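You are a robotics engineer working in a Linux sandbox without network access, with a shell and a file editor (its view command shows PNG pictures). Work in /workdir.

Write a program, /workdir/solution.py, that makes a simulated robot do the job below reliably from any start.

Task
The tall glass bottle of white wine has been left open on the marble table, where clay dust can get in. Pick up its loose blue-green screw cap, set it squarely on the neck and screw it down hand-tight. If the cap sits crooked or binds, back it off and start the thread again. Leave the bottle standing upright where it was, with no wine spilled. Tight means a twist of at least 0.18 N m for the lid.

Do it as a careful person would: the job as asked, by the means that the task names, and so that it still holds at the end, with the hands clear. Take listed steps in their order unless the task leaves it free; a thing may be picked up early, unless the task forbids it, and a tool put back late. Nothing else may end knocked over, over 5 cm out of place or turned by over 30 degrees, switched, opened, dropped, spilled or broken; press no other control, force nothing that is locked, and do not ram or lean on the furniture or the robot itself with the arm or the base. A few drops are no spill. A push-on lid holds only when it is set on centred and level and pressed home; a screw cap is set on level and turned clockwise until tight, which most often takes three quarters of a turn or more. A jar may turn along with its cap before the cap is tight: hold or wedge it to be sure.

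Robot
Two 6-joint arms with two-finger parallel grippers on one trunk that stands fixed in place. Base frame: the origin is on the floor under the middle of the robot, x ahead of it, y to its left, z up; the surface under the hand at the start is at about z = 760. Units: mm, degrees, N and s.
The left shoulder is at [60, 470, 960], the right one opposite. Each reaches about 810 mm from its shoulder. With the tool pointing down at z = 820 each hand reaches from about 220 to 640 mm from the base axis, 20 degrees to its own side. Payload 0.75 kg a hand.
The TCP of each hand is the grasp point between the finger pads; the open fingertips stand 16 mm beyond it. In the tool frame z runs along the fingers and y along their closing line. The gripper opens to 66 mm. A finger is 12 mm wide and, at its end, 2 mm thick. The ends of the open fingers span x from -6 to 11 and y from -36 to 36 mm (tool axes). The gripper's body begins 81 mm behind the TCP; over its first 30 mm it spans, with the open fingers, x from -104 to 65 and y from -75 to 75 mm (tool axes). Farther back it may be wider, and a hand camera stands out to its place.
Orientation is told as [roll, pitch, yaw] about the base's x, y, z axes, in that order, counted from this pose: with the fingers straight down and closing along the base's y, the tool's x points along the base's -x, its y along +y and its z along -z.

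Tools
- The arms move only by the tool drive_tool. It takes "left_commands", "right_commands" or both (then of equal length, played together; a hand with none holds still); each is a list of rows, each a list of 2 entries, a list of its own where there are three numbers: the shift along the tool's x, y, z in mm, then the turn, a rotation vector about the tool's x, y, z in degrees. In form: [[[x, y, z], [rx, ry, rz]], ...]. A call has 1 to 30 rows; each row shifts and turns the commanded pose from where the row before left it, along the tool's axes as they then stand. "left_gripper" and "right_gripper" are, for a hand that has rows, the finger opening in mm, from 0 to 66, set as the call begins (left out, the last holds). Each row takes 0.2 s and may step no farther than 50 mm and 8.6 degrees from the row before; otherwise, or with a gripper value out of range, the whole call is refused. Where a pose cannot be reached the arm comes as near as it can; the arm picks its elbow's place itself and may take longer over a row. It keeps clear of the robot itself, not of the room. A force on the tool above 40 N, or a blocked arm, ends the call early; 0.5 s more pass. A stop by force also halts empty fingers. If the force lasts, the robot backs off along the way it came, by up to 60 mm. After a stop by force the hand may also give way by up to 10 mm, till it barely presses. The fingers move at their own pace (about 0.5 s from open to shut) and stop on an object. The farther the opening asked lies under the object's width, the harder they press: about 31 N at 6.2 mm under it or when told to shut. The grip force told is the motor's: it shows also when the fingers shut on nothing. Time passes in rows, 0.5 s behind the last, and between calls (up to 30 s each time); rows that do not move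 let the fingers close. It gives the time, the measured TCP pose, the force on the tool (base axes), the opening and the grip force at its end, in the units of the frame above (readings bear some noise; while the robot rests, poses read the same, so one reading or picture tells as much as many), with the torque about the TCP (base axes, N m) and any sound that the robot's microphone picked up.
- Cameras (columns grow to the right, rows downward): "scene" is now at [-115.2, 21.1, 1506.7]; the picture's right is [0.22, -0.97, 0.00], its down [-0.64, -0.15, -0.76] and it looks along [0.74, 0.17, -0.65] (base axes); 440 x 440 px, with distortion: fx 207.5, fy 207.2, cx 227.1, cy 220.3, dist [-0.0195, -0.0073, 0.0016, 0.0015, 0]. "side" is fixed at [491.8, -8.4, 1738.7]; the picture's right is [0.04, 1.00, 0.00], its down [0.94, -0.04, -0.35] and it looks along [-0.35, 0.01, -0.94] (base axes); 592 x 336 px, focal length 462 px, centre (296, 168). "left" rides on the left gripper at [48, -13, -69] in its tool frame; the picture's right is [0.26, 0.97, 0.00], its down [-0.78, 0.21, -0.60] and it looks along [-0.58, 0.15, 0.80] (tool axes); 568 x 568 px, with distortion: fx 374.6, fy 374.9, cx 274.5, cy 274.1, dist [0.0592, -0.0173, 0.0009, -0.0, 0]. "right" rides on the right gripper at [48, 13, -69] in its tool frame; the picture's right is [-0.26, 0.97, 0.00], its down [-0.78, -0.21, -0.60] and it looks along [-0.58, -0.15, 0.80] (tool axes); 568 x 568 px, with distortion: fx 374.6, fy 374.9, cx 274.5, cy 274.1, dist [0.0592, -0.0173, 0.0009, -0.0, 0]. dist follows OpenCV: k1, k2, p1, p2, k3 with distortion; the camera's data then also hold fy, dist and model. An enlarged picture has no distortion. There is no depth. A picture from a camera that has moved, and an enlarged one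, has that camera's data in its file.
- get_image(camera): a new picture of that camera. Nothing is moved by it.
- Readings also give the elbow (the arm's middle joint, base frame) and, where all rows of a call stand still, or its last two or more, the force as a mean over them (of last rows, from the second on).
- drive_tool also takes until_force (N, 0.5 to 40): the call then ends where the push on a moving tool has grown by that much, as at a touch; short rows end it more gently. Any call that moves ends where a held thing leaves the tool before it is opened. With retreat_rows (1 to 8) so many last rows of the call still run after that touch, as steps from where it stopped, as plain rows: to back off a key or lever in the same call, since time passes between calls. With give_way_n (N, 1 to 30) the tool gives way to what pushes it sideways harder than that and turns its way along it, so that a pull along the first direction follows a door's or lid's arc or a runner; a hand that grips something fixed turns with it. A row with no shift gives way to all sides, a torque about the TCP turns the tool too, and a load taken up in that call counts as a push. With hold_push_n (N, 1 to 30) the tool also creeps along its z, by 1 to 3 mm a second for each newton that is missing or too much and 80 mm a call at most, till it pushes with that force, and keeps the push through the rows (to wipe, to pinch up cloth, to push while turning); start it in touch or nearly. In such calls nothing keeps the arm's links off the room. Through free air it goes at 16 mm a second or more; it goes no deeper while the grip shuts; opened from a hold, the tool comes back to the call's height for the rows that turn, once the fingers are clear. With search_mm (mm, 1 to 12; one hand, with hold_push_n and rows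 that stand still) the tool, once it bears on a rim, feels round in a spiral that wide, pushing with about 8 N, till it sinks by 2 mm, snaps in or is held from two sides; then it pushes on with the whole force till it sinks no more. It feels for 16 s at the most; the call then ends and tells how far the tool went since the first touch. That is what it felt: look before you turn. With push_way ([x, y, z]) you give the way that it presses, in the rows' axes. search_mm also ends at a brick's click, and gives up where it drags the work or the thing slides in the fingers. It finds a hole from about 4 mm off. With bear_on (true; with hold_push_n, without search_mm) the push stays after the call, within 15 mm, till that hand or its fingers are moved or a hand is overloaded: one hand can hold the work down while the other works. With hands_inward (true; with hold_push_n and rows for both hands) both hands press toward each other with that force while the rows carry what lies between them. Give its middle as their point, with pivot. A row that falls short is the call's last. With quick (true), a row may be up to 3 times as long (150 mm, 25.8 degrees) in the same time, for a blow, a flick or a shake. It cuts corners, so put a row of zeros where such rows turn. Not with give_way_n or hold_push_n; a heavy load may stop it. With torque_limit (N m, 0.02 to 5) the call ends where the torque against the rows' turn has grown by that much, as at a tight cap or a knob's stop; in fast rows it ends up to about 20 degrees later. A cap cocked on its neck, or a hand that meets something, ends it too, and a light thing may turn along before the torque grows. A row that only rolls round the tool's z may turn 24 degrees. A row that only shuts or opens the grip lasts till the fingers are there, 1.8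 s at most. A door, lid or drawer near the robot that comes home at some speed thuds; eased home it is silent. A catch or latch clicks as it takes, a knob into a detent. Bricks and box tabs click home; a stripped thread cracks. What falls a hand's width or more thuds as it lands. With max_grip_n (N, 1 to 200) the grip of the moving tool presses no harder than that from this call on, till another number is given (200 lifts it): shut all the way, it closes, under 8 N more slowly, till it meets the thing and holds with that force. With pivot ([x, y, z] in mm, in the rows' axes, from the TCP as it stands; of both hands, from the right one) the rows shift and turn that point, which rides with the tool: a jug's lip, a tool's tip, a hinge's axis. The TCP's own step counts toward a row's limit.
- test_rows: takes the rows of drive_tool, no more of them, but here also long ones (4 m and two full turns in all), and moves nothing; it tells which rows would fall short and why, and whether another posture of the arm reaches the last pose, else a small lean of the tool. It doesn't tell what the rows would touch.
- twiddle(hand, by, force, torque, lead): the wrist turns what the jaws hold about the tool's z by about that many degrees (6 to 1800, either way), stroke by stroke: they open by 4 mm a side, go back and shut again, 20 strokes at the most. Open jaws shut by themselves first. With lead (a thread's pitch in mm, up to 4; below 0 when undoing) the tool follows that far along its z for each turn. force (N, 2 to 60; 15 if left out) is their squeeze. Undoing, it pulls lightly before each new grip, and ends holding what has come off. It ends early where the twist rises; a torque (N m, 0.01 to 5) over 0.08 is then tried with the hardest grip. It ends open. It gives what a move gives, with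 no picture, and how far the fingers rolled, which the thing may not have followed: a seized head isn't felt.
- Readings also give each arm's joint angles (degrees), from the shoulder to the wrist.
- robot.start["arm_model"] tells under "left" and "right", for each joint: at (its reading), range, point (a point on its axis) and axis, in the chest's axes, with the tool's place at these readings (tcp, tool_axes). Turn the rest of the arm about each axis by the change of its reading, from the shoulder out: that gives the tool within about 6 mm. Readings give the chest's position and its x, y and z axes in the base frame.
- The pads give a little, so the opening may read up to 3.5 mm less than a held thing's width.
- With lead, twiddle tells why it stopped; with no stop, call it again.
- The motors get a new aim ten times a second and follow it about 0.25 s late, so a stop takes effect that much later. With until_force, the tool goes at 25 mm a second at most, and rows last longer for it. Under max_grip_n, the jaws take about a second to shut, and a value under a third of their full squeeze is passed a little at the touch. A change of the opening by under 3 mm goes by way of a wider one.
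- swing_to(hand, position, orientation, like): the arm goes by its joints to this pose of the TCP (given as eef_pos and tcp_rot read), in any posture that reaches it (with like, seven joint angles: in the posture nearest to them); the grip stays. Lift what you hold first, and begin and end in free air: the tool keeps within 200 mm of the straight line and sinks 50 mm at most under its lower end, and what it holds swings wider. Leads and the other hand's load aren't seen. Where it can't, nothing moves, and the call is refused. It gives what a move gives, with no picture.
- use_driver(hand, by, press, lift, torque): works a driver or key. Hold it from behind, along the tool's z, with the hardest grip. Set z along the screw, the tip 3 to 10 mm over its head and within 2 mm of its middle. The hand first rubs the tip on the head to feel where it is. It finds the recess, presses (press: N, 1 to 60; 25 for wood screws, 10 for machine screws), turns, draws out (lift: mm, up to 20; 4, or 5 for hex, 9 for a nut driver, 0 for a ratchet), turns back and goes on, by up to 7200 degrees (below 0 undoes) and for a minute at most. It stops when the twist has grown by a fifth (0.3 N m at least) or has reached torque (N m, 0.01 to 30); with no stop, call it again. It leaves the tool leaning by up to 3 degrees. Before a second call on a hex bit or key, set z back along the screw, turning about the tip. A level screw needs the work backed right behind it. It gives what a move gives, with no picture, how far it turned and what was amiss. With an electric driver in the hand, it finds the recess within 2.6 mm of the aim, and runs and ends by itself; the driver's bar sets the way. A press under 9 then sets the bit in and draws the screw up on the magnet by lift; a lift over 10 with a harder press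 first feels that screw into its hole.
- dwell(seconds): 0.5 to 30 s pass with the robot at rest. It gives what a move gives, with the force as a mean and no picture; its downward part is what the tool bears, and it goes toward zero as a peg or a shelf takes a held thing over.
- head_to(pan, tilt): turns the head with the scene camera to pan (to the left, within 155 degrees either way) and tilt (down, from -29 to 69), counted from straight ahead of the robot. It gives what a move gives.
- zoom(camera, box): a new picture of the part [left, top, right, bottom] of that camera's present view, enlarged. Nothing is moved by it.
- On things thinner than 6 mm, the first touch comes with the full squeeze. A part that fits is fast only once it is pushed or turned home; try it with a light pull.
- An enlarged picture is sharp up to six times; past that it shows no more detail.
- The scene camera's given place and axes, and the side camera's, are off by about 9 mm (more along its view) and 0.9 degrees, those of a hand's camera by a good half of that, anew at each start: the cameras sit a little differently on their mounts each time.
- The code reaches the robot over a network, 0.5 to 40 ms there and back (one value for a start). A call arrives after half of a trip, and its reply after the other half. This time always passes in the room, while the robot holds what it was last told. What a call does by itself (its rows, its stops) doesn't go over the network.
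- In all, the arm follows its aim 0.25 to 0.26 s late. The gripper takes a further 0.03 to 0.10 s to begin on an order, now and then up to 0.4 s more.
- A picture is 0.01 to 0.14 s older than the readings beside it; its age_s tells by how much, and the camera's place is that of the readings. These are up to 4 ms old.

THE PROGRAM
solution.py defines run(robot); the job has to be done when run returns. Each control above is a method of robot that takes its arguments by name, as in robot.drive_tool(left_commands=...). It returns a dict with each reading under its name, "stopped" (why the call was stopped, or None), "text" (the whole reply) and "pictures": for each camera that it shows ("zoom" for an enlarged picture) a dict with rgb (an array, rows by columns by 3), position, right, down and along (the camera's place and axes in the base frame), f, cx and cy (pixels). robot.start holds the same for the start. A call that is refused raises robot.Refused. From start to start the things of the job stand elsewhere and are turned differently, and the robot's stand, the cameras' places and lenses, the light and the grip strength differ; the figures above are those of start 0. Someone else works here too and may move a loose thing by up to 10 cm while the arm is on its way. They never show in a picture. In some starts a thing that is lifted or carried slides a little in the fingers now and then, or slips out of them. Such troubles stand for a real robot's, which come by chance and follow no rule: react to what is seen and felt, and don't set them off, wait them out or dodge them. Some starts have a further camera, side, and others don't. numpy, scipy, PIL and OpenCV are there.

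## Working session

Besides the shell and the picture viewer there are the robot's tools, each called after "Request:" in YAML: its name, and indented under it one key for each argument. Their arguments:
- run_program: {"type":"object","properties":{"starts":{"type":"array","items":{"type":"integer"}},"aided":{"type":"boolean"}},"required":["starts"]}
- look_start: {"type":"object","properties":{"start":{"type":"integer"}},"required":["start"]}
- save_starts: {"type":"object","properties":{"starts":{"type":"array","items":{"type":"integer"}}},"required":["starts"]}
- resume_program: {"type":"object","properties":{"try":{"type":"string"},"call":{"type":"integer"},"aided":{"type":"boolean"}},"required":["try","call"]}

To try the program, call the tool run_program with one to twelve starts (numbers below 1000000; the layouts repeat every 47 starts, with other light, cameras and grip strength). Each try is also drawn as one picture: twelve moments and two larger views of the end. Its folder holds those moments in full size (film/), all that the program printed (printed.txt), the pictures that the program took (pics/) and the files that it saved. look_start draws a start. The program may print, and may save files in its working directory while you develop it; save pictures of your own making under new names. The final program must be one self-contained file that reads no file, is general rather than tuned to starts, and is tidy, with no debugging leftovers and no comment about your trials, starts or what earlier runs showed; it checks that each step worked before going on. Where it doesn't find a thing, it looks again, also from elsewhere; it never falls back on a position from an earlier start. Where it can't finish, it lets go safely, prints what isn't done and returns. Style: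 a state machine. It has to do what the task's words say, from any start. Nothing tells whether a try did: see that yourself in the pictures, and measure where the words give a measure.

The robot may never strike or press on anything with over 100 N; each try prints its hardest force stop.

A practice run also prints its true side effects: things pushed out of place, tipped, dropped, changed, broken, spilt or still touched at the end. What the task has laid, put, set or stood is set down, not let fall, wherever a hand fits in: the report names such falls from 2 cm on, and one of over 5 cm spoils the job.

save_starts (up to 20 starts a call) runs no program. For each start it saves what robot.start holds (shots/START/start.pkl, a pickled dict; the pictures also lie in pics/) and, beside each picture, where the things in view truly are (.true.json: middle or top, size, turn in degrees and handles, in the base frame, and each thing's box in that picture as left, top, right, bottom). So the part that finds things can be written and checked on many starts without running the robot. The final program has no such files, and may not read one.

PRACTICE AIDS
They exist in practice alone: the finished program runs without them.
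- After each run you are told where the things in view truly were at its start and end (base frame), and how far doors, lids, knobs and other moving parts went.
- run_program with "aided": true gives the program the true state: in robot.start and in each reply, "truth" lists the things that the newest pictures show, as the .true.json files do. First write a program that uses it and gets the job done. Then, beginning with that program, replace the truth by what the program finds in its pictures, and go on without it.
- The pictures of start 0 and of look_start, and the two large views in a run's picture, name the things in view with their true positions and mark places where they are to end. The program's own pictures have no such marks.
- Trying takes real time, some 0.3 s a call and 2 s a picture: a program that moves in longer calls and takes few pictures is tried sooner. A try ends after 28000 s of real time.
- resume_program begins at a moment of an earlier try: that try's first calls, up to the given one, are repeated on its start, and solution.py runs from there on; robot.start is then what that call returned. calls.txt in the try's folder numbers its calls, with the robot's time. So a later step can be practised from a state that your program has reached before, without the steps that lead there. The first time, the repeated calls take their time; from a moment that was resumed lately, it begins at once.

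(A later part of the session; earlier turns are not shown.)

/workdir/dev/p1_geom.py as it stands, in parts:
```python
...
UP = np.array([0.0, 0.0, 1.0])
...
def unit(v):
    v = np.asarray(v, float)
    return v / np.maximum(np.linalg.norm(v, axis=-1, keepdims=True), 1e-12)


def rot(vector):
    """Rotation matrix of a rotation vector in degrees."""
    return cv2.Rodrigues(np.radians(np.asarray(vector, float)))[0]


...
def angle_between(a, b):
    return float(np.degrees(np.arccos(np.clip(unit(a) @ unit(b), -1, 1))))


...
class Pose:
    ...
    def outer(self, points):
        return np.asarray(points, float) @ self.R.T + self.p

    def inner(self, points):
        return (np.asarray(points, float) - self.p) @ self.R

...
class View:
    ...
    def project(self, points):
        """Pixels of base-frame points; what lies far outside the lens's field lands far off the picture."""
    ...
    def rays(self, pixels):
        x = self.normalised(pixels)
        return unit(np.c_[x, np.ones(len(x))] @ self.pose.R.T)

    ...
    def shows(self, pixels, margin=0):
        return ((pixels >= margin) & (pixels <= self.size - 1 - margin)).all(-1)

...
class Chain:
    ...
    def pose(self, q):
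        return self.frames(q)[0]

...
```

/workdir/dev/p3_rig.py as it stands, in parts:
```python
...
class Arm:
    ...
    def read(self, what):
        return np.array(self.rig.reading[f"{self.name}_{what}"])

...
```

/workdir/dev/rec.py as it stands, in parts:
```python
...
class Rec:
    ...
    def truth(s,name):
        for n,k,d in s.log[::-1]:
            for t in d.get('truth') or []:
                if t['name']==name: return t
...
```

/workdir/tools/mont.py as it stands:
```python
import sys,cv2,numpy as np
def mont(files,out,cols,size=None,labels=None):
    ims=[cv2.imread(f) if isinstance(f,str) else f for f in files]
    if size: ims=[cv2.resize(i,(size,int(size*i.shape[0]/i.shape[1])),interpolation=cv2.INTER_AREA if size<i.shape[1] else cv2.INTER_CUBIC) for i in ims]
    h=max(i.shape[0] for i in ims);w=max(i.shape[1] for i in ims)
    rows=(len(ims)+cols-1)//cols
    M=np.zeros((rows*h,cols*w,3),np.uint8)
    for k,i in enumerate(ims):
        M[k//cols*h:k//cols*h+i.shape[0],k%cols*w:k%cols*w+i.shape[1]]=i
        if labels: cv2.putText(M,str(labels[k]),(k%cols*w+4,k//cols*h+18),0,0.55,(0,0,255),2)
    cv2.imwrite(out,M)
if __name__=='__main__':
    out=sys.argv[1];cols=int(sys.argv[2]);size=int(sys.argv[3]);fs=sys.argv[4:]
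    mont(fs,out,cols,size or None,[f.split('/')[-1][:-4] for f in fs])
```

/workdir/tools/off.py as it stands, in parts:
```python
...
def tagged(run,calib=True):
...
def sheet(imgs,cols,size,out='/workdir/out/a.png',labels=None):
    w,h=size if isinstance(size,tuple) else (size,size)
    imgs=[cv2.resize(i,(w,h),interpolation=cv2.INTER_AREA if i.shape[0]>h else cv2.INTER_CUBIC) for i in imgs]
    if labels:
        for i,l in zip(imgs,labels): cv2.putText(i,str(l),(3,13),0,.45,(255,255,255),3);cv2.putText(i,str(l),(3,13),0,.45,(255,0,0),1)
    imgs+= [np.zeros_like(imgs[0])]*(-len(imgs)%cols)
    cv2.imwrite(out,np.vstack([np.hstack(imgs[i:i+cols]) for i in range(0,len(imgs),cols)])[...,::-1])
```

```bash
cd /workdir && for s in 103 104 105 106 107 108 109; do echo == $s; grep -E "shut|down|hold |released" runs/023_start$s/diag.txt | cut -c1-250; done; grep -E "stroke|dry" runs/023_start106/diag.txt runs/023_start108/diag.txt | cut -d: -f2 | cut -c1-150
```

```text
== 103
[40] shut 31.8 t=30  B([474 -39 908.0] yaw -91 tilt 0 ) C([371 -121 772.0] yaw 179 tilt 0 )
[48] prehold t=39  B([474 -39 908.0] yaw -91 tilt 0 ) C([457 -96 1119.0] yaw -152 tilt 1 )
[87] down (0.8 3.4) (0.9 -0.2) (0.2 -0.2) (0.3 -9.7) (0.1 -9.7) (1.4 -11.5) (0.9 -12.4) (0.3 -15.7) (0.6 -17.4) (1.6 -17.4) (2.4 -17.7) (0.5 -17.8) t=62  B([474 -39 908.0] yaw -90 tilt 0 ) C([475 -38 1051.0] yaw -153 tilt 0 )
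[92] released t=65  B([474 -39 908.0] yaw -90 tilt 0 ) C([474 -39 1050.0] yaw -153 tilt 0 )
[100] hold 26.9 t=70 [-0.6  0.7  0.8 -0.1 -0.  -0.1] B([472 -40 908.0] yaw -90 tilt 1 ) C([470 -41 1051.0] yaw -152 tilt 1 )
== 104
[38] shut 31.8 t=28  B([360 60 908.0] yaw -10 tilt 0 ) C([375 -72 774.0] yaw -180 tilt 2 )
[46] prehold t=38  B([360 60 908.0] yaw -10 tilt 0 ) C([361 -1 1118.0] yaw -148 tilt 1 )
[73] down (1.0 1.5) (0.9 -2.8) (0.8 -6.2) (0.8 -5.9) (0.5 -9.9) (0.5 -10.4) (0.9 -16.3) (0.9 -17.5) (0.9 -17.4) (1.3 -17.6) (1.0 -17.6) (1.1 -17.8) t=51  B([360 60 908.0] yaw -10 tilt 0 ) C([360 60 1050.0] yaw -147 tilt 0 )
[78] released t=54  B([360 60 908.0] yaw -10 tilt 0 ) C([360 60 1050.0] yaw -148 tilt 0 )
[85] hold 26.8 t=58 [-0.2 -0.   1.5  0.  -0.4 -0. ] B([360 60 908.0] yaw -10 tilt 0 ) C([361 60 1051.0] yaw -148 tilt 0 )
== 105
[38] shut 31.9 t=28  B([479 17 908.0] yaw -74 tilt 0 ) C([370 -69 773.0] yaw -180 tilt 0 )
[46] prehold t=38  B([479 17 908.0] yaw -74 tilt 0 ) C([460 -40 1121.0] yaw -158 tilt 0 )
[83] down (1.8 2.5) (1.9 0.3) (1.4 0.5) (1.1 0.4) (0.8 -7.6) (0.8 -11.3) (1.3 -13.2) (0.6 -15.1) (1.4 -17.1) (1.8 -17.1) (1.4 -17.1) (2.3 -17.0) t=59  B([479 18 908.0] yaw -74 tilt 0 ) C([480 19 1051.0] yaw -158 tilt 0 )
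[88] released t=62  B([479 17 908.0] yaw -74 tilt 0 ) C([479 17 1050.0] yaw -158 tilt 0 )
[95] hold 28.2 t=66 [ 0.4 -0.3 -0.8 -0.  -0.1  0.1] B([482 18 908.0] yaw -74 tilt 1 ) C([484 18 1051.0] yaw -158 tilt 1 )
== 106
[38] shut 30.2 t=29  B([450 104 908.0] yaw 145 tilt 0 ) C([374 -63 772.0] yaw 179 tilt 0 )
[46] prehold t=41  B([450 104 908.0] yaw 145 tilt 0 ) C([455 175 1119.0] yaw 137 tilt 1 )
[76] down (1.0 -0.2) (0.6 -1.2) (0.8 -4.3) (1.0 -5.1) (0.9 -6.5) (1.1 -7.5) (1.1 -11.3) (1.2 -14.5) (0.6 -16.0) (1.8 -17.7) (2.4 -17.5) (2.0 -17.8) t=57  B([450 103 908.0] yaw 145 tilt 0 ) C([451 102 1051.0] yaw 137 tilt 0 )
[81] released t=60  B([450 104 908.0] yaw 145 tilt 0 ) C([450 104 1050.0] yaw 137 tilt 0 )
[88] hold 25.2 t=64 [-0.3  1.1 -1.7  0.3  0.   0. ] B([452 103 908.0] yaw 145 tilt 1 ) C([453 102 1051.0] yaw 137 tilt 1 )
== 107
[38] shut 32.3 t=29  B([449 102 908.0] yaw 104 tilt 0 ) C([367 -71 773.0] yaw -180 tilt 5 )
[46] prehold t=40  B([449 102 908.0] yaw 104 tilt 0 ) C([444 161 1125.0] yaw 138 tilt 4 )
[76] down (1.2 0.7) (2.0 -1.2) (2.1 -7.3) (1.1 -6.1) (0.6 -9.5) (1.6 -12.2) (0.8 -13.5) (0.7 -16.4) (0.5 -16.5) (0.3 -18.0) (0.1 -18.0) (0.1 -18.1) (0.8 -18.2) t=55  B([449 102 908.0] yaw 104 tilt 0 ) C([449 101 1051.0] yaw 138 tilt 0 )
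[81] released t=59  B([449 102 908.0] yaw 104 tilt 0 ) C([449 102 1051.0] yaw 138 tilt 0 )
[90] hold 29.4 t=64 [-0.3 -0.1  0.  -0.1 -0.2 -0.2] B([453 99 909.0] yaw 104 tilt 2 ) C([456 97 1051.0] yaw 139 tilt 2 )
== 108
[40] shut 32.0 t=29  B([379 41 908.0] yaw -5 tilt 0 ) C([376 -76 772.0] yaw -178 tilt 0 )
[48] prehold t=38  B([379 41 908.0] yaw -5 tilt 0 ) C([384 -24 1120.0] yaw -142 tilt 3 )
[84] down (1.1 -0.7) (0.4 -0.5) (0.4 -2.6) (0.9 -6.5) (0.3 -7.5) (0.3 -15.0) (1.0 -14.3) (1.8 -13.7) (0.8 -17.3) (0.4 -17.4) (0.8 -17.4) (1.1 -17.3) t=58  B([379 42 908.0] yaw -5 tilt 0 ) C([379 43 1051.0] yaw -143 tilt 0 )
[89] released t=61  B([379 41 908.0] yaw -4 tilt 0 ) C([379 41 1050.0] yaw -143 tilt 0 )
[97] hold 25.8 t=65 [-0.3  0.1  1.4 -0.2 -0.4 -0. ] B([379 41 908.0] yaw -5 tilt 0 ) C([379 41 1051.0] yaw -144 tilt 0 )
== 109
[39] shut 31.1 t=28  B([401 25 908.0] yaw -58 tilt 0 ) C([370 -122 772.0] yaw 179 tilt 1 )
[47] prehold t=37  B([401 25 908.0] yaw -58 tilt 0 ) C([402 -37 1122.0] yaw -144 tilt 1 )
[77] down (1.2 3.5) (0.2 -0.1) (1.6 -3.8) (1.1 -7.7) (1.1 -6.9) (0.5 -14.4) (1.7 -13.0) (0.7 -17.2) (0.1 -17.3) (0.9 -17.5) (0.9 -17.5) (0.1 -17.6) t=52  B([400 25 908.0] yaw -58 tilt 0 ) C([400 25 1050.0] yaw -146 tilt 0 )
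[82] released t=56  B([401 25 908.0] yaw -58 tilt 0 ) C([401 25 1050.0] yaw -146 tilt 0 )
[89] hold 27.8 t=60 [1.  0.2 0.  0.  0.1 0.4] B([401 25 908.0] yaw -58 tilt 0 ) C([401 25 1051.0] yaw -146 tilt 0 )
Plan(capper='left', lean=45, stroke=(np.float64(-33.20875455689107), np.float64(-83.20875455689108)), holder='right', hold_way=55.79660932342046, hold
dry [0.03 0.08 0.1  0.17 0.17 0.26 0.25]
[114] stroke 51 total 51 G 23.5 ex [0.   0.08 0.1  0.09 0.16 0.07 0.09] w 29.3 29.2 hz [ 0.   -0.09 -0.01  0.06 -0.09 -0.03 -0.07] t=92  B([452 103 90
[127] stroke 51 total 101 G 22.8 ex [0.05 0.06 0.13 0.14 0.13 0.07 0.11] w 28.8 28.8 hz [-0.1  -0.02 -0.09 -0.01  0.01  0.03  0.07] t=106  B([452 104 
[140] stroke 51 total 152 G 23.0 ex [0.06 0.06 0.02 0.14 0.16 0.1  0.08] w 28.6 28.5 hz [-0.08  0.    0.02 -0.03 -0.05  0.06  0.07] t=121  B([452 104 
[154] stroke 51 total 203 G 23.2 ex [0.07 0.04 0.12 0.16 0.17 0.1  0.14] w 29.0 28.9 hz [-0.05 -0.01  0.04  0.07  0.1   0.12 -0.03] t=136  B([453 104 
[167] stroke 51 total 255 G 23.0 ex [0.07 0.05 0.12 0.11 0.13 0.08 0.1 ] w 29.6 28.9 hz [-0.07  0.05 -0.07  0.06 -0.03  0.03  0.09] t=150  B([453 104 
[176] stroke 22 total 277 G 23.1 ex [0.05 0.24 0.36] w 29.4 29.3 hz [-0.12 -0.1  -0.17] t=161  B([452 104 908.0] yaw 144 tilt 0 ) C([452 104 1048.0] y
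[183] stroke 8 total 285 G 22.6 ex [0.36] w 29.0 29.0 hz [-0.29] t=168  B([451 103 908.0] yaw 141 tilt 0 ) C([451 104 1048.0] yaw -144 tilt 0 )
Plan(capper='right', lean=45, stroke=(np.float64(88.01393439788961), np.float64(38.01393439788962)), holder='left', hold_way=-53.395521475435885, hold
dry [0.2  0.21 0.09 0.04 0.06 0.1  0.17]
[120] stroke 50 total 50 G 24.2 ex [0.06 0.   0.07 0.04 0.02 0.06 0.03] w 31.4 31.4 hz [-0.07  0.02 -0.06  0.   -0.02 -0.02  0.07] t=88  B([381 41 908
[133] stroke 50 total 100 G 23.8 ex [ 0.06 -0.01  0.07  0.01  0.06  0.09  0.03] w 31.7 31.7 hz [ 0.04 -0.09  0.07  0.05 -0.09 -0.09  0.05] t=103  B([3
[146] stroke 50 total 150 G 23.9 ex [0.04 0.02 0.05 0.05 0.08 0.06 0.05] w 31.4 31.5 hz [ 0.03 -0.02 -0.09 -0.1  -0.2  -0.03  0.07] t=118  B([382 41 9
[159] stroke 51 total 201 G 23.9 ex [0.04 0.   0.04 0.03 0.05 0.1  0.08] w 31.4 31.4 hz [-0.01 -0.08 -0.06  0.03 -0.2  -0.09 -0.2 ] t=132  B([382 41 9
[172] stroke 51 total 251 G 23.8 ex [0.01 0.01 0.06 0.07 0.04 0.11 0.18] w 31.5 31.5 hz [-0.02 -0.04 -0.02  0.05 -0.13 -0.16 -0.27] t=147  B([382 41 9
[179] stroke 7 total 259 G 24.1 ex [0.34] w 31.7 31.7 hz [-0.18] t=156  B([381 41 908.0] yaw -6 tilt 0 ) C([383 41 1048.0] yaw -45 tilt 0 )
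[186] stroke 7 total 266 G 24.2 ex [0.35] w 31.6 31.6 hz [-0.13] t=162  B([382 42 908.0] yaw -11 tilt 0 ) C([381 42 1048.0] yaw -51 tilt 0 )
```

```bash
cd /workdir && cat > dev/p4_things.py <<'E'


# ---------------------------------------------------------------- the things

TABLE = 760.0
CAP_RADIUS, CAP_HEIGHT = 16.5, 24.0
BOTTLE_HEIGHT = 296.0
BOTTLE_PROFILE = np.array([(0, 37), (3, 39.5), (115, 39.5), (140, 37.5), (165, 32), (190, 25), (215, 18), (235, 14),
                           (245, 13.3), (270, 13), (272, 15.5), (276, 14.3), (296, 14.3)])


def bottle_radius(height):
    return np.interp(height, *BOTTLE_PROFILE.T)


@dataclass
class Body:
    """A round thing: a point on its axis, the axis, and how well its outline matched a picture."""
    p: np.ndarray
    axis: np.ndarray = field(default_factory=UP.copy)
    match: float = 0.0

    def seen_from(self, pose):
        return Body(pose.inner(self.p), self.axis @ pose.R, self.match)

    def carried_by(self, pose):
        return Body(pose.outer(self.p), pose.R @ self.axis, self.match)

    @property
    def tilt(self):
        return angle_between(self.axis, UP)


@dataclass
class Shape:
    """Edges of a round thing. Walls are (radius, height, radius, height). Rings are (radius, height, kind), where
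    "top" and "bottom" end the thing, "near" shows on the camera's side and "all" shows all round."""
    walls: list
    rings: list
    spacing: float

    def outline(self, body, eye):
        """Points on the edges seen from `eye`, the edges' directions and the outward directions there."""
        above = (eye - body.p) @ body.axis
        toward = eye - body.p - above * body.axis
        distance, toward = np.linalg.norm(toward), unit(toward)
        side, parts = np.cross(body.axis, toward), []
        for r0, h0, r1, h1 in self.walls:
            count = max(int(abs(h1 - h0) / self.spacing), 1)
            share, slope = (np.arange(count) + 0.5) / count, (r1 - r0) / (h1 - h0)
            r, h = r0 + (r1 - r0) * share, h0 + (h1 - h0) * share
            turn = np.arccos(np.clip((r - slope * (h - above)) / distance, -1, 1))
            parts += [np.c_[r, h, sign * turn, np.full((count, 3), (slope, 0, 1)), np.zeros(count)] for sign in (1, -1)]
        for r, h, kind in self.rings:
            rim = np.arccos(min(r / distance, 1))
            end = {"top": 1, "bottom": -1}.get(kind, 0)
            first, last = (-np.pi, np.pi) if kind == "all" else (rim, 2 * np.pi - rim) if end * (above - h) > 0 else (-rim, rim)
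            count = int(2 * np.pi * r / self.spacing / (1 if kind == "all" else 2))
            turn = first + (last - first) * (np.arange(count) + 0.5) / count
            parts.append(np.c_[np.full((count, 2), (r, h)), turn, np.full((count, 4), (0, 1, 0, end))])
        self.group = np.concatenate([np.full(len(p), i) for i, p in enumerate(parts)])
        r, h, turn, d_radius, d_turn, d_height, end = np.concatenate(parts).T[..., None]
        radial, around = np.cos(turn) * toward + np.sin(turn) * side, np.cos(turn) * side - np.sin(turn) * toward
        return body.p + r * radial + h * body.axis, d_radius * radial + d_turn * around + d_height * body.axis, \
            radial + end * body.axis


CAP = Shape([(16.0, 4.5, 16.0, 18.5), (16.4, 20, 16.4, 23)], [(16.0, 0, "bottom"), (16.0, 23.8, "top")], 1.0)
NECK = Shape([(13.6, -15, 13.6, -1), (13.3, -45, 13.3, -27)], [(13.0, 0, "top"), (10.2, 0, "all"), (15.7, -24, "all")], 1.0)
E
cat > dev/p5_vision.py <<'E'


# ---------------------------------------------------------------- vision

def sample(image, pixels):
    pixels = np.asarray(pixels, np.float32)
    return cv2.remap(image, pixels[..., 0], pixels[..., 1], cv2.INTER_LINEAR, borderMode=cv2.BORDER_REPLICATE)


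def tealness(colours):
    """Near 1 on the cap's blue-green, about 0 on greys and lower on warm colours."""
    red, green, blue = np.moveaxis(colours, -1, 0)
    return ((green + blue) / 2 - 0.35 * np.abs(green - blue) - red) / (colours.max(-1) + 18)


def edges_of(shape, body, view):
    """The shape's edge points, their pixels and the outward normals in the picture."""
    points, along, outward = shape.outline(body, view.pose.p)
    pixels = view.project(points)
    normals = unit(view.project(points + 0.1 * along) - pixels) @ [[0, 1], [-1, 0]]
    return points, pixels, normals * np.sign(((view.project(points + 0.1 * outward) - pixels) * normals).sum(1))[:, None]


class Edges:
    """How much a picture looks like an edge at given pixels, across given normals."""

    def __init__(self, view, blur):
        self.view, self.blur = view, blur
        self.colours = cv2.GaussianBlur(view.rgb.astype(np.float32), (0, 0), blur)
        self.faint = 0.06 * np.percentile(self.colours, 90) + 3

    def across(self, pixels, normals, distance):
        return sample(self.colours, pixels - distance * normals), sample(self.colours, pixels + distance * normals)

    def __call__(self, pixels, normals):
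        inside, outside = self.across(pixels, normals, self.blur)
        step = np.linalg.norm(inside - outside, axis=-1)
        return step / (step + self.faint) * self.view.shows(pixels, 2)


class CapEdges(Edges):
    """Edges with the cap's colour on the inside only."""

    def __call__(self, pixels, normals):
        inside, outside = self.across(pixels, normals, 2.2 * self.blur + 1)
        return super().__call__(pixels, normals) * np.clip((tealness(inside) - tealness(outside) - 0.04) / 0.15, 0, 1)


def slide(shape, body, edges, reach):
    """Shift a body across the view, by `reach` mm at most, to where its outline matches best."""
    view = edges.view
    _, pixels, normals = edges_of(shape, body, view)
    steps = np.arange(-reach * view.scale(body.p), reach * view.scale(body.p) + 0.1, edges.blur)
    shifts = np.stack(np.meshgrid(steps, steps), -1).reshape(-1, 2)
    every = slice(None, None, max(len(pixels) // 90, 1))
    scores = edges(pixels[every, None] + shifts, normals[every, None]).mean(0)
    ray = view.rays(view.project(body.p) + shifts[scores.argmax()])[0]
    return Body(view.pose.p + ray * np.linalg.norm(body.p - view.pose.p), body.axis, scores.max())


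def fit(shape, body, pictures, sigma, reach=2.5):
    """Refine a body's place and tilt on the edges of some pictures. `sigma`: how far x, y, z and tilt may be off."""
    prior, total = 1 / np.r_[sigma, sigma[3], 1e-3] ** 2, np.zeros(6)
    for width in np.geomspace(reach, 0.35, 9):
        normal, slope, found = np.diag(prior), -prior * total, []
        for edges in pictures:
            view, scale = edges.view, edges.view.scale(body.p)
            points, pixels, normals = edges_of(shape, body, view)
            spread = max(width * scale, 1.3 * edges.blur)
            offsets = np.linspace(-2 * spread, 2 * spread, 33)
            strength = edges(pixels[:, None] + offsets[:, None] * normals[:, None], normals[:, None])
            peaks = (strength[:, 1:-1] >= strength[:, :-2]) & (strength[:, 1:-1] > strength[:, 2:])
            merit = peaks * strength[:, 1:-1] ** 2 * np.exp(-0.5 * (offsets[1:-1] / spread) ** 2)
            rows, best = np.arange(len(points)), merit.argmax(1)
            a, b, c = (strength[rows, best + i] for i in range(3))
            miss = (offsets[best + 1] + (offsets[1] - offsets[0]) * np.clip((a - c) / np.minimum(2 * (a + c - 2 * b), -1e-6), -0.5, 0.5)) / scale
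            weight = merit[rows, best] / (1 + (2 * miss * scale / spread) ** 2) / (0.25 ** 2 + (0.5 / scale) ** 2)
            gain = np.stack([((view.project(points + 0.1 * e) - pixels) * normals).sum(1) / (0.1 * scale) for e in np.eye(3)], 1)
            gain = np.c_[gain, np.radians(np.cross(points - body.p, gain))]
            normal, slope = normal + gain.T * weight @ gain, slope + gain.T @ (weight * miss)
            found.append(np.sqrt(merit[rows, best])[view.shows(pixels, 2)])
            edges.last = pixels, normals, miss, merit[rows, best], shape.group
        step = np.linalg.solve(normal, slope)
        total += step
        found = np.concatenate(found)
        body = Body(body.p + step[:3], rot(step[3:]) @ body.axis, found.sum() / max(len(found), 0.6 * len(points)))
    return body
E
cat >> tools/off.py <<'E'
def overlay(e,k=2,crop=True):
    px,n,miss,mer,g=e.last;im=cv2.resize((255*(e.view.rgb/255.)**.75).astype(np.uint8),None,fx=k,fy=k,interpolation=cv2.INTER_CUBIC)
    for p,m in zip(px,mer): cv2.circle(im,tuple(((p+.5)*k*16-8).astype(int).tolist()),20,(255,0,0) if m>.15 else (255,0,255),-1,cv2.LINE_AA,4)
    if crop:
        c=(px.min(0)+px.max(0))/2*k;h=int(np.ptp(px,axis=0).max()*k*.6);im=cv2.getRectSubPix(im,(2*h,2*h),tuple(c))
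    return im
def TB(v): return np.r_[v.truth['white wine bottle']['centre'][:2],1056.]
def TC(v): return np.array(v.truth['lid']['centre'])
R23=['023_start%d'%s for s in range(103,110)]
E
python3 - <<'E'
exec(open('/workdir/tools/off.py').read())
im=[];lb=[]
for run in R23[:3]:
    L,V,c=tagged(run)
    for tag,sh in(('near',CAP),('zreleased',CAP),('zhover',CAP),('zhover',NECK)):
        v=[v for v in V if v.tag==tag][1 if tag=='zhover' else 0]
        b=Body(TC(v)-12*UP if sh is CAP else TB(v));E=CapEdges if sh is CAP else Edges
        t=time.time();b1=slide(sh,b,E(v,.5*v.scale(b.p)),10);e=E(v,1.1);b2=fit(sh,b1,[e],[8,8,8,6 if sh is CAP else .5])
        print(run,tag,b2.p-b.p,round(b2.tilt,1),round(b1.match,2),round(b2.match,2),round(time.time()-t,2));im.append(overlay(e))
sheet(im,4,450)
E
```

```text
023_start103 near [ 6.75  4.93 -3.67] 0.9 0.45 0.82 0.06
023_start103 zreleased [ 5.31  3.02 -1.9 ] 9.5 0.62 0.64 0.06
023_start103 zhover [ 4.73  0.17 -1.15] 3.4 0.64 0.52 0.06
023_start103 zhover [3.65 0.22 0.25] 0.9 0.45 0.66 0.04
023_start104 near [-0.3   5.7  -0.57] 1.1 0.8 0.77 0.06
023_start104 zreleased [-5.57  3.55  0.76] 11.6 0.67 0.6 0.06
023_start104 zhover [-5.55  5.46 -3.59] 2.1 0.54 0.46 0.06
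023_start104 zhover [-4.96  6.21  8.51] 1.3 0.53 0.47 0.04
023_start105 near [ 0.97  2.77 -5.28] 0.6 0.79 0.76 0.06
023_start105 zreleased [  2.08   0.6  -10.3 ] 4.5 0.71 0.45 0.06
023_start105 zhover [ 2.52 -1.11 -8.29] 1.5 0.59 0.62 0.06
023_start105 zhover [ 2.58 -0.22 -2.23] 0.4 0.43 0.61 0.04
```

View /workdir/out/a.png

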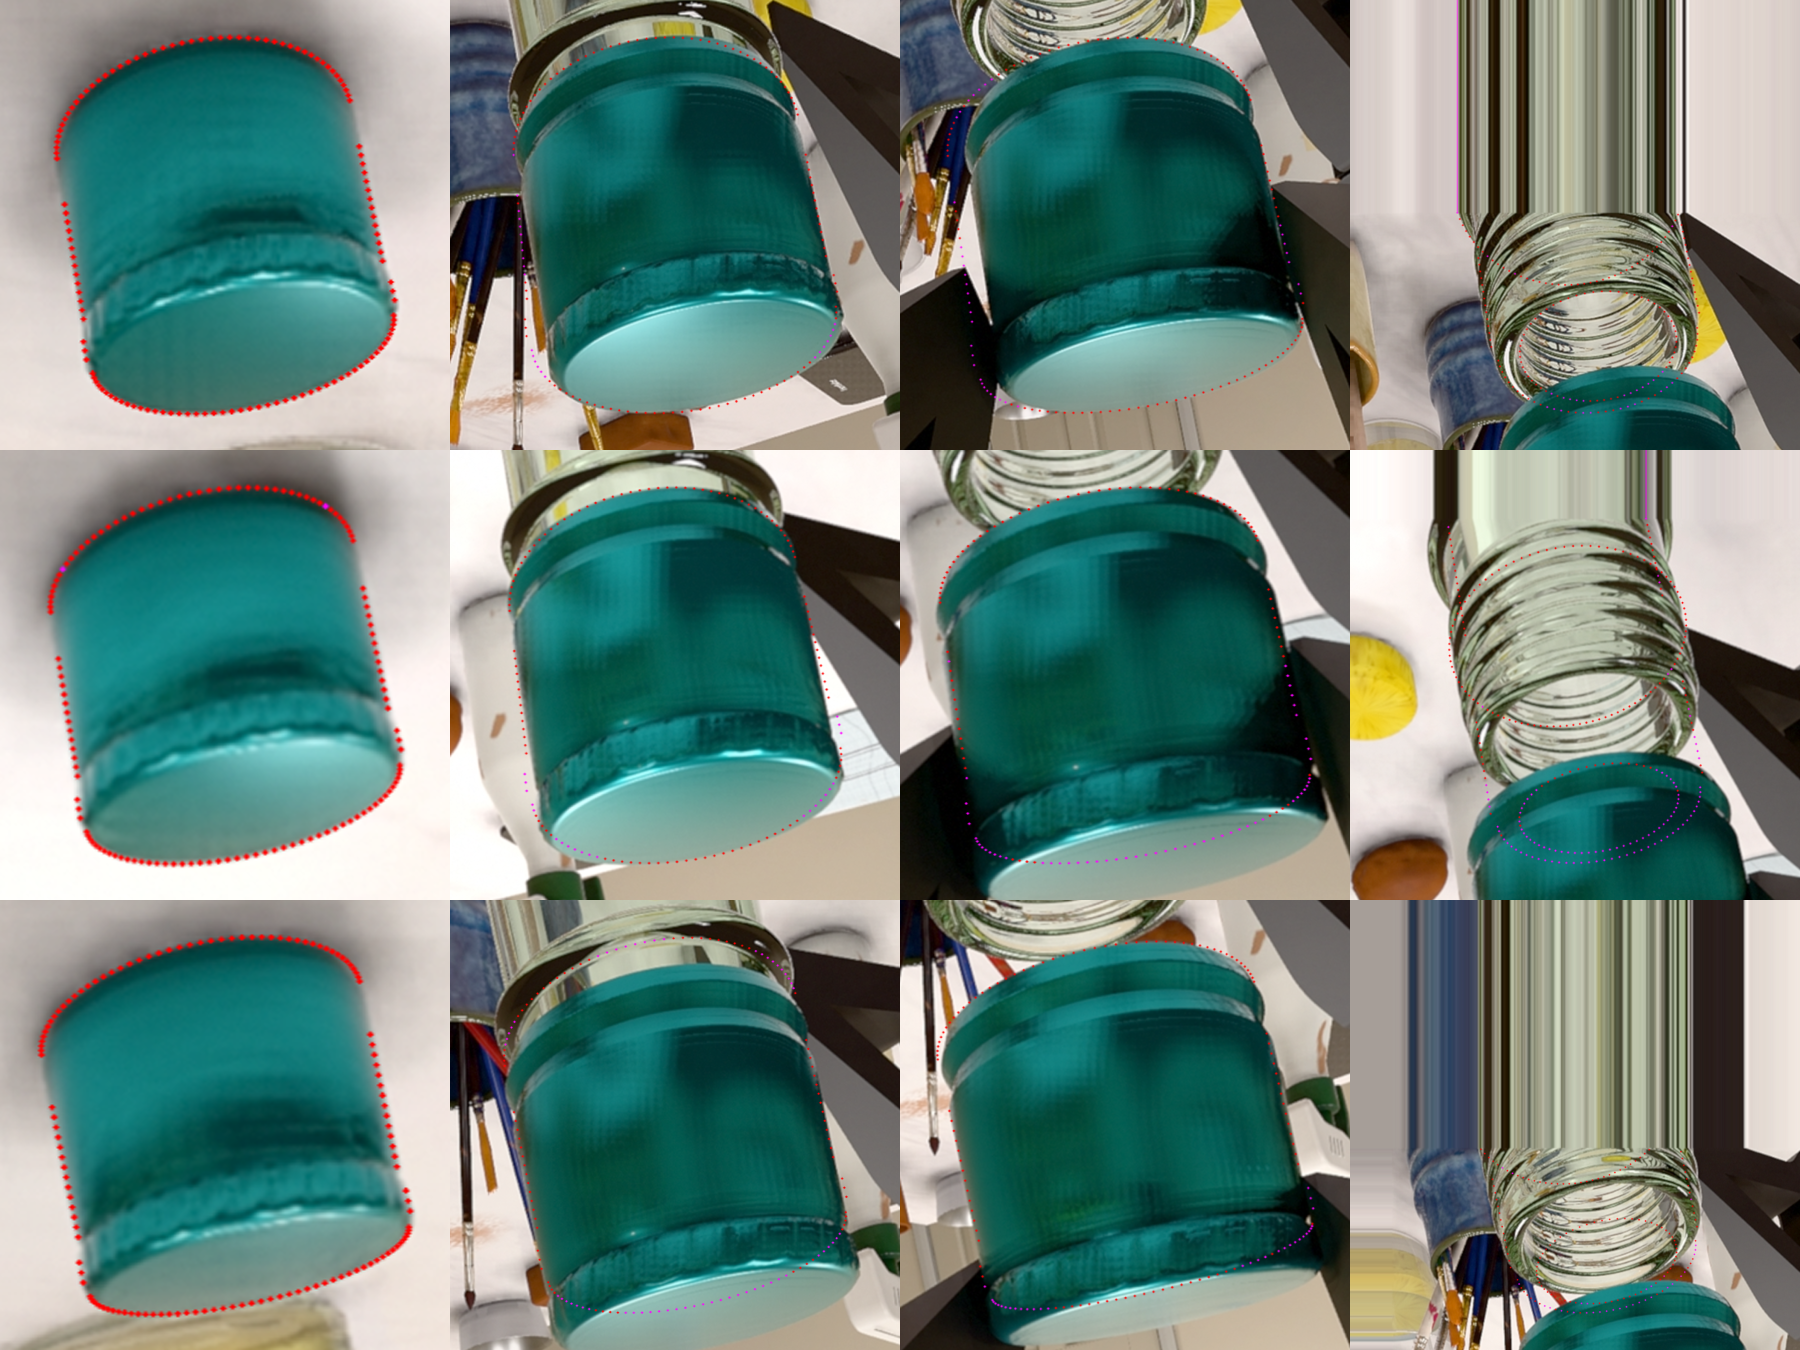

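```bash
cd /workdir && python3 - <<'E'
exec(open('/workdir/tools/off.py').read())
im=[];lb=[]
for run in R23[1:5]:
    L,V,c=tagged(run)
    for tag,i in(('zstandby',0),('zhover',0),('khover',1),('shover',1)):
        v=[v for v in V if v.tag==tag][i];im.append(v.rgb)
sheet(im,4,440)
E
```

```text
(no output)
```

View /workdir/out/a.png

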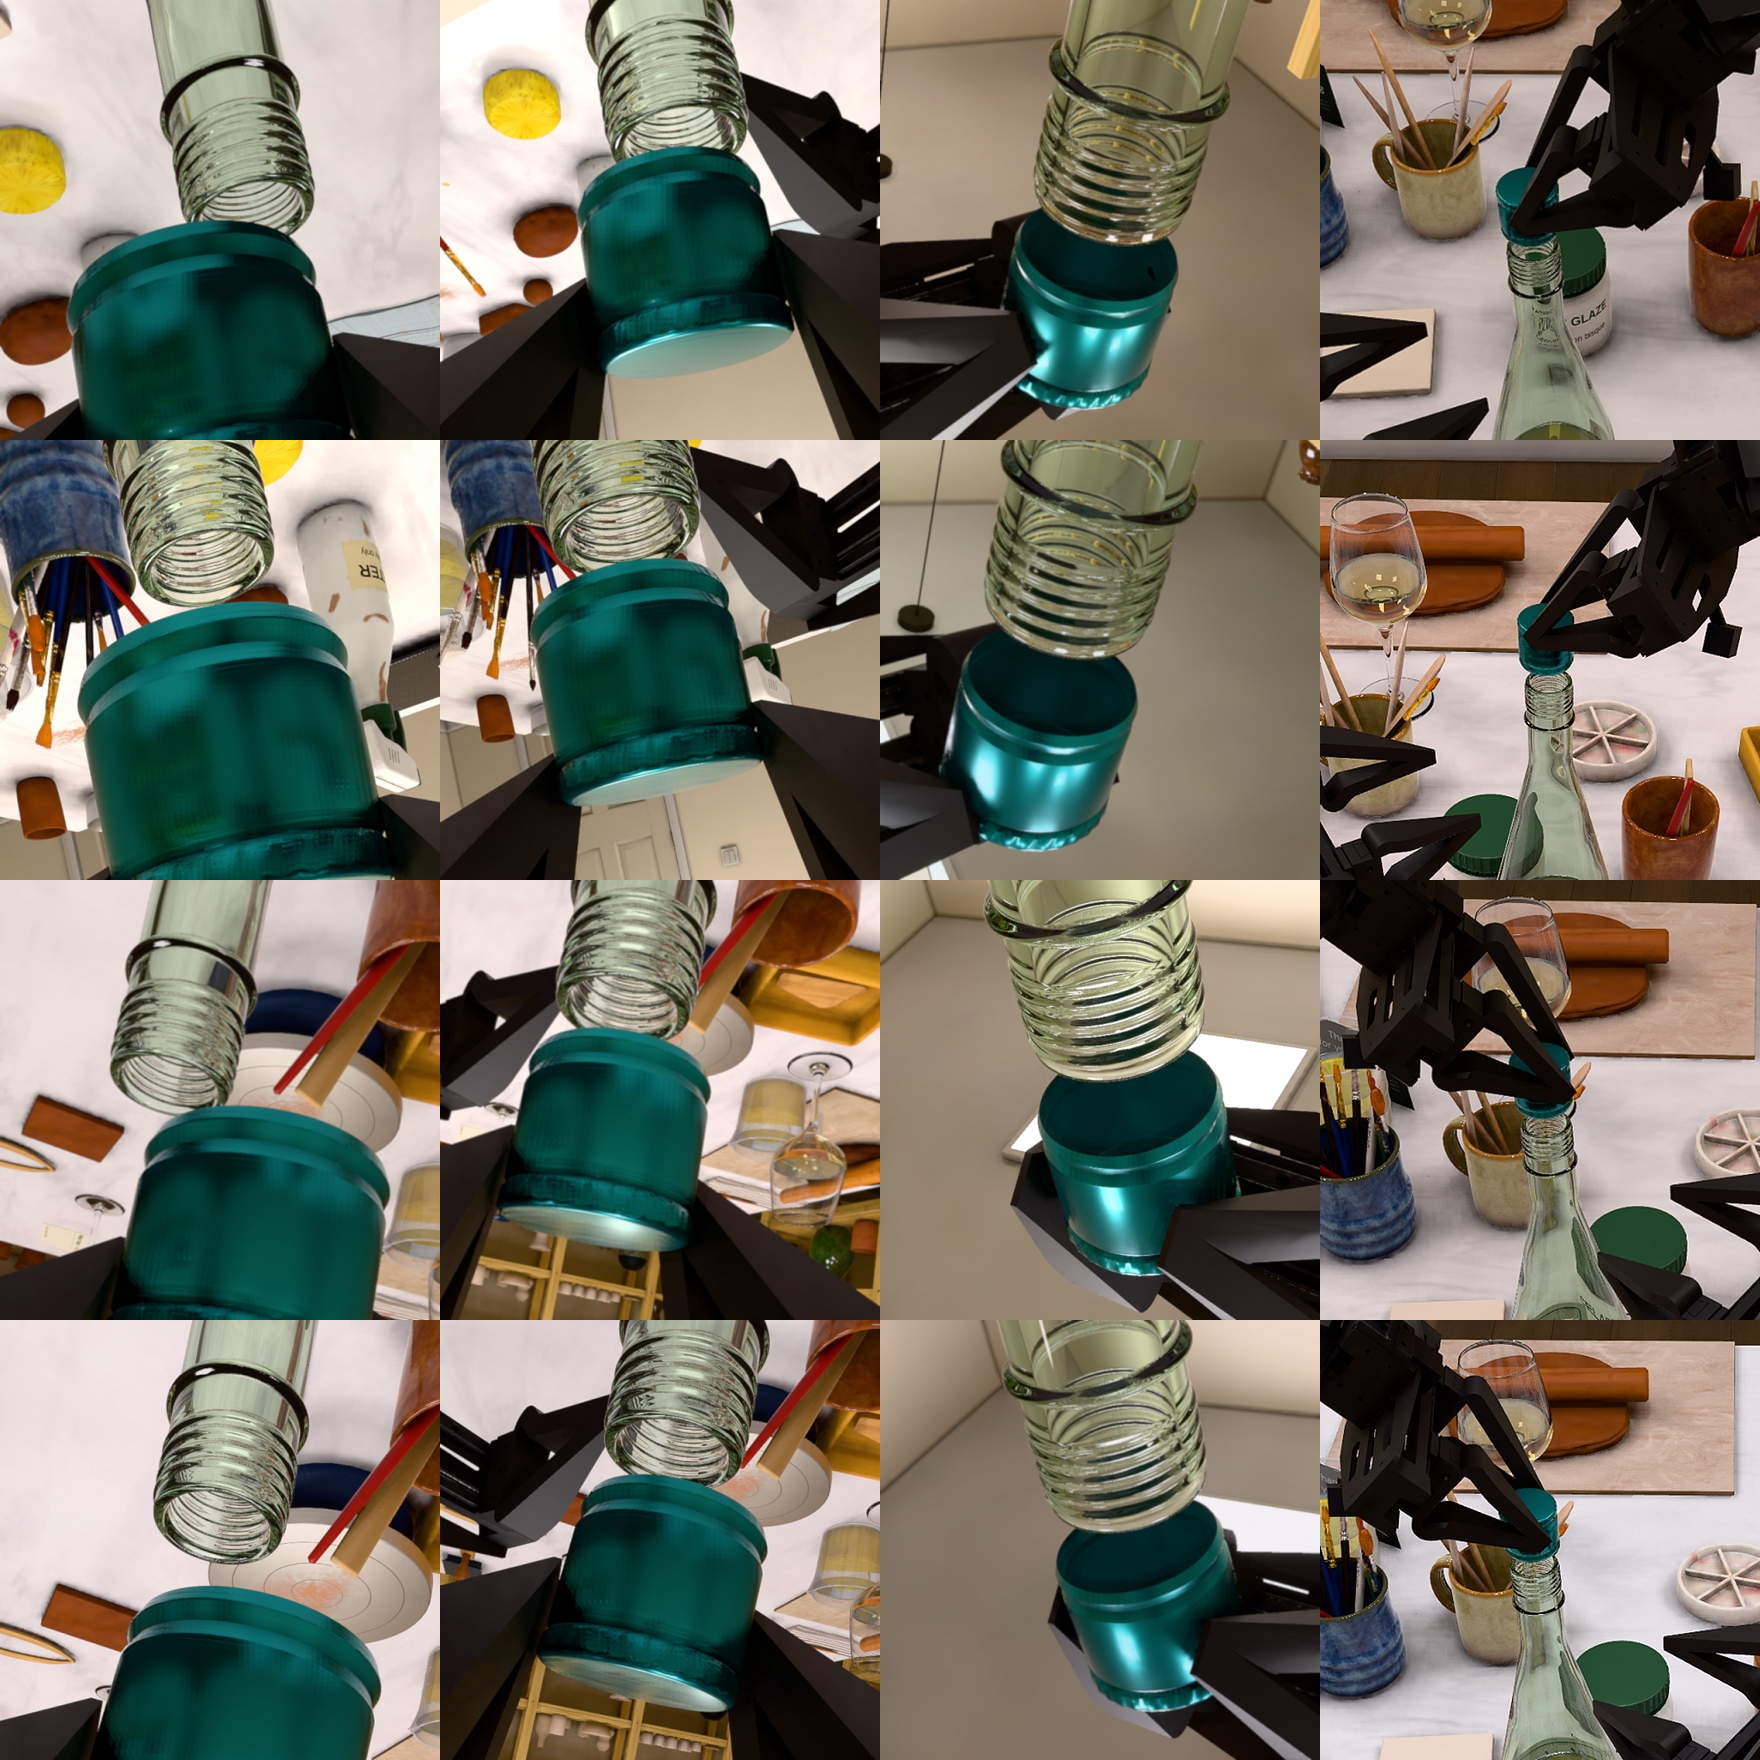

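```bash
cd /workdir && python3 - <<'E'
s=open('dev/p5_vision.py').read()
a=s.index('class Edges:')
s=s[:a]+'''class Edges:
    """How much a picture looks like an edge at given pixels, across given outward normals."""

    def __init__(self, view, blur):
        self.view, self.blur = view, max(blur, 0.8)
        self.colours = cv2.GaussianBlur(view.rgb.astype(np.float32), (0, 0), self.blur)
        self.faint = 0.1 * np.percentile(self.colours[::4, ::4], 90) + 3

    def across(self, pixels, normals, distance):
        return sample(self.colours, pixels - distance * normals), sample(self.colours, pixels + distance * normals)

    def __call__(self, pixels, normals):
        inside, outside = self.across(pixels, normals, self.blur)
        step = np.linalg.norm(inside - outside, axis=-1)
        return step / (step + self.faint) * self.view.shows(pixels, 2) * self.likeness(pixels, normals)


class GlassEdges(Edges):
    """Glass is darker and greener than what lies behind it, unless that is dark itself."""

    def likeness(self, pixels, normals):
        inside, outside = self.across(pixels, normals, 1.5 * self.blur)
        darker = (outside - inside).mean(-1) / self.faint
        return np.maximum(np.clip(0.6 + 2 * darker, 0.3, 1), np.clip(1.3 - outside.mean(-1) / (4 * self.faint), 0, 0.8))


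class CapEdges(Edges):
    """The cap's colour lies on the inside only."""

    def likeness(self, pixels, normals):
        inside, outside = map(tealness, self.across(pixels, normals, 2.2 * self.blur + 1))
        return np.clip((inside - outside - 0.02) / 0.12, 0, 1) * np.clip((0.13 - outside) / 0.1, 0.1, 1)


def slide(shape, body, edges, reach, depth):
    """Places, up to `reach` mm across the view and `depth` mm along it, where the outline matches best."""
    view, found = edges.view, []
    eye, distance = view.pose.p, np.linalg.norm(body.p - view.pose.p)
    steps = np.arange(-reach * view.scale(body.p), reach * view.scale(body.p) + 0.1, 1.3 * edges.blur)
    shifts = np.stack(np.meshgrid(steps, steps), -1).reshape(-1, 2)
    for farther in distance + np.linspace(-depth, depth, 2 * int(depth / (0.035 * distance) + 0.5) + 1) * (depth > 0.0175 * distance):
        _, pixels, normals = edges_of(shape, Body(eye + farther * unit(body.p - eye), body.axis), view)
        every = slice(None, None, max(len(pixels) // 70, 1))
        scores = edges(pixels[every, None] + shifts, normals[every, None]).mean(0)
        grid = scores.reshape(len(steps), -1)
        for best in np.flatnonzero((grid == ndimage.maximum_filter(grid, 5)) & (grid > 0.85 * grid.max())):
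            found.append(Body(eye + farther * view.rays(view.project(body.p) + shifts[best])[0], body.axis, scores[best]))
    return sorted(found, key=lambda place: -place.match)


def fit(shape, body, levels, guess, sigma):
    """Refine a body's place and tilt on ever finer edges. `sigma`: how far x, y, z and tilt may be off the guess."""
    prior, view = 1 / np.r_[sigma, sigma[3], 1e-3] ** 2, levels[0].view
    for edges in np.repeat(levels, 3):
        scale, spread = view.scale(body.p), 1.6 * edges.blur
        points, pixels, normals = edges_of(shape, body, view)
        offsets = np.linspace(-2.4 * spread, 2.4 * spread, 21)
        strength = edges(pixels[:, None] + offsets[:, None] * normals[:, None], normals[:, None])
        peaks = (strength[:, 1:-1] >= strength[:, :-2]) & (strength[:, 1:-1] > strength[:, 2:])
        merit = peaks * strength[:, 1:-1] ** 2 * np.exp(-0.5 * (offsets[1:-1] / spread) ** 2)
        rows, best = np.arange(len(points)), merit.argmax(1)
        a, b, c = (strength[rows, best + i] for i in range(3))
        miss = offsets[best + 1] + (offsets[1] - offsets[0]) * np.clip((a - c) / np.minimum(2 * (a + c - 2 * b), -1e-6), -0.5, 0.5)
        weight = merit[rows, best] / (1 + (miss / spread) ** 2) / ((0.2 * scale) ** 2 + 0.5)
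        gain = np.stack([((view.project(points + 0.1 * e) - pixels) * normals).sum(1) * 10 for e in np.eye(3)], 1)
        gain = np.c_[gain, np.radians(np.cross(points - body.p, gain))]
        off = np.r_[body.p - guess.p, np.degrees(np.cross(guess.axis, body.axis))]
        covariance = np.linalg.inv(np.diag(prior) + gain.T * weight @ gain)
        step = covariance @ (gain.T @ (weight * miss) - prior * off)
        shown = max(view.shows(pixels, 2).sum(), 0.6 * len(points))
        body = Body(body.p + step[:3], rot(step[3:]) @ body.axis, np.sqrt(merit[rows, best]).sum() / shown, covariance)
        body.last, body.view = (pixels, normals, miss / scale, merit[rows, best], shape.group), view
    return body


def locate(shape, kind, view, guess, reach, sigma):
    """The best fit of a shape within `reach` mm of a guess."""
    levels = [kind(view, blur * shape.spacing * view.scale(guess.p)) for blur in (0.55, 0.3, 0.15)]
    ray = unit(guess.p - view.pose.p)
    depth = 1.5 / np.linalg.norm(ray / sigma[:3])
    starts = slide(shape, guess, levels[0], reach, depth)[:4] or [guess]
    return max((fit(shape, start, levels, guess, sigma) for start in starts), key=lambda body: body.match)
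'''
open('dev/p5_vision.py','w').write(s)
s=open('dev/p4_things.py').read()
s=s.replace("    match: float = 0.0\n","    match: float = 0.0\n    covariance: np.ndarray = None\n")
s=s.replace('''(-np.pi, np.pi) if kind == "all" else (rim, 2 * np.pi - rim) if end * (above - h) > 0 else (-rim, rim)''','''{"all": (-np.pi, np.pi), "near": (-rim - 0.4, rim + 0.4)}.get(kind) or (
                (rim, 2 * np.pi - rim) if end * (above - h) > 0 else (-rim, rim))''')
s=s[:s.index('CAP = Shape')]+'''CAP = Shape([(16.0, 4.5, 16.0, 18.5), (16.4, 20, 16.4, 23)], [(16.0, 0, "bottom"), (16.0, 23.8, "top")], 1.0)
NECK = Shape([(13.8, -15, 13.8, -1), (13.3, -22, 13.3, -17), (13.3, -45, 13.3, -27)], [(13.0, 0, "top"), (15.7, -24, "near")], 1.0)
'''
open('dev/p4_things.py','w').write(s)
E
python3 - <<'E'
exec(open('/workdir/tools/off.py').read())
im=[];lb=[];res={}
for run in R23:
    L,V,c=tagged(run)
    for tag,i,sh in(('near',0,CAP),('zreleased',0,CAP),('zhover',1,CAP),('khover',1,CAP),('zstandby',0,NECK),('zhover',0,NECK),('khover',1,NECK)):
        v=[v for v in V if v.tag==tag][i]
        b=Body(TC(v)-12*UP if sh is CAP else TB(v));E=CapEdges if sh is CAP else GlassEdges
        t=time.time();b2=locate(sh,E,v,b,12,np.array([8,8,8,6 if sh is CAP else .7]))
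        g=b2.last[4];m=b2.last[2];w=b2.last[3];res.setdefault((tag,sh is CAP),[]).append([np.average(m[g==k],weights=w[g==k]+1e-9) for k in range(g.max()+1)])
        print(run[-3:],tag,(b2.p-b.p).round(1),round(b2.tilt,1),round(b2.match,2),round(time.time()-t,2),end=' | ' if sh is CAP or tag!='khover' else '\n')
        if run in R23[:4] and tag not in('near',): im.append(overlay(b2))
for k,v in res.items(): print(k,np.median(v,0))
sheet(im,6,300)
E
```

```text
103 near [ 6.7  4.9 -3.6] 0.7 0.71 0.31 | 103 zreleased [ 6.   5.  -2.1] 1.5 0.51 0.3 | 103 zhover [ 6.   5.9 -3.3] 11.2 0.45 0.37 | 103 khover [5.1 6.7 0.2] 1.3 0.53 0.24 | 103 zstandby [3.9 0.6 1.2] 0.2 0.48 0.14 | 103 zhover [7.4 9.6 5.8] 0.9 0.43 0.18 | 103 khover [ 5.5  6.7 -1.2] 1.0 0.55 0.15
104 near [-0.3  5.6 -0.5] 0.9 0.67 0.29 | 104 zreleased [-6.4  1.1  1.8] 8.5 0.47 0.32 | 104 zhover [-6.2  2.3  0.5] 10.6 0.42 0.31 | 104 khover [-1.2  1.2  2.9] 2.2 0.44 0.23 | 104 zstandby [-6.7 -2.6  4.7] 0.4 0.52 0.14 | 104 zhover [-2.3 10.5 -4.9] 0.1 0.41 0.18 | 104 khover [-1.7  3.1 -1.2] 0.7 0.49 0.14
105 near [ 0.9  2.7 -5.2] 0.5 0.65 0.3 | 105 zreleased [ 1.4 -3.7 -6.2] 2.0 0.4 0.31 | 105 zhover [ 2.5 -1.3 -8. ] 2.3 0.47 0.39 | 105 khover [-7.9 -4.7 -0.8] 5.6 0.46 0.24 | 105 zstandby [4.5 5.3 2.2] 0.4 0.38 0.14 | 105 zhover [ 7.9 12.7  4.2] 0.1 0.35 0.17 | 105 khover [-8.6 -3.8 -3.6] 1.1 0.55 0.15
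106 near [-9.2 -2.5 -0. ] 1.0 0.64 0.22 | 106 zreleased [-11.3  -1.7   0.1] 11.7 0.51 0.31 | 106 zhover [-11.2  -2.8  -2.7] 4.0 0.46 0.31 | 106 khover [-5.8  2.9 -4.7] 1.0 0.34 0.23 | 106 zstandby [-12.7   3.6   3.9] 0.5 0.53 0.15 | 106 zhover [-9.7 -6.6  5. ] 0.4 0.39 0.18 | 106 khover [-7.2  1.7 -7. ] 1.1 0.54 0.15
107 near [2.8 1.1 1.4] 0.9 0.69 0.31 | 107 zreleased [-2.   5.4  0.1] 8.8 0.47 0.39 | 107 zhover [ 0.1  2.4 -2.5] 5.2 0.45 0.29 | 107 khover [-3.7  3.  -0.2] 5.7 0.37 0.23 | 107 zstandby [-3.   8.8  4. ] 0.6 0.61 0.14 | 107 zhover [ 0.1 -2.1  5.1] 0.7 0.41 0.17 | 107 khover [-0.6 10.4  3.2] 0.7 0.54 0.16
108 near [-5.9  5.7 -2.4] 0.6 0.62 0.3 | 108 zreleased [-7.4  4.2 -1.5] 11.5 0.46 0.3 | 108 zhover [-7.1  4.5 -2.6] 6.7 0.42 0.37 | 108 khover [ 4.  -0.4 -5. ] 5.4 0.41 0.24 | 108 zstandby [-8.7  0.1  1.1] 0.3 0.51 0.14 | 108 zhover [-7.1 10.5  5.5] 0.7 0.37 0.16 | 108 khover [ 6.9 -3.6  9.5] 0.9 0.39 0.14
109 near [-2.1  1.3  2.3] 0.9 0.68 0.26 | 109 zreleased [-5.4  0.   2.3] 11.4 0.47 0.3 | 109 zhover [-5.4  1.1  0.2] 6.2 0.43 0.34 | 109 khover [-0.2  0.4  2.4] 2.1 0.42 0.46 | 109 zstandby [-6.1 -6.4  6.3] 0.3 0.67 0.31 | 109 zhover [-1.8  8.7 -3.2] 0.1 0.45 0.27 | 109 khover [-2.9  3.1 -2.8] 0.7 0.55 0.14
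('near', True) [ 0.08  0.08 -0.1  -0.07 -0.04 -0.01]
('zreleased', True) [-0.05 -0.06 -0.51 -0.52  0.03  0.04]
('zhover', True) [-0.02  0.04 -0.26 -0.12 -0.01  0.03]
('khover', True) [-0.1  -0.05 -0.17 -0.25  0.01  0.03]
('zstandby', False) [ 0.07  0.04  0.04  0.   -0.07  0.04 -0.   -0.03]
('zhover', False) [ 0.02  0.07 -0.01  0.11  0.01  0.03 -0.   -0.01]
('khover', False) [ 0.03  0.06 -0.09 -0.03  0.11 -0.04 -0.02 -0.01]
```

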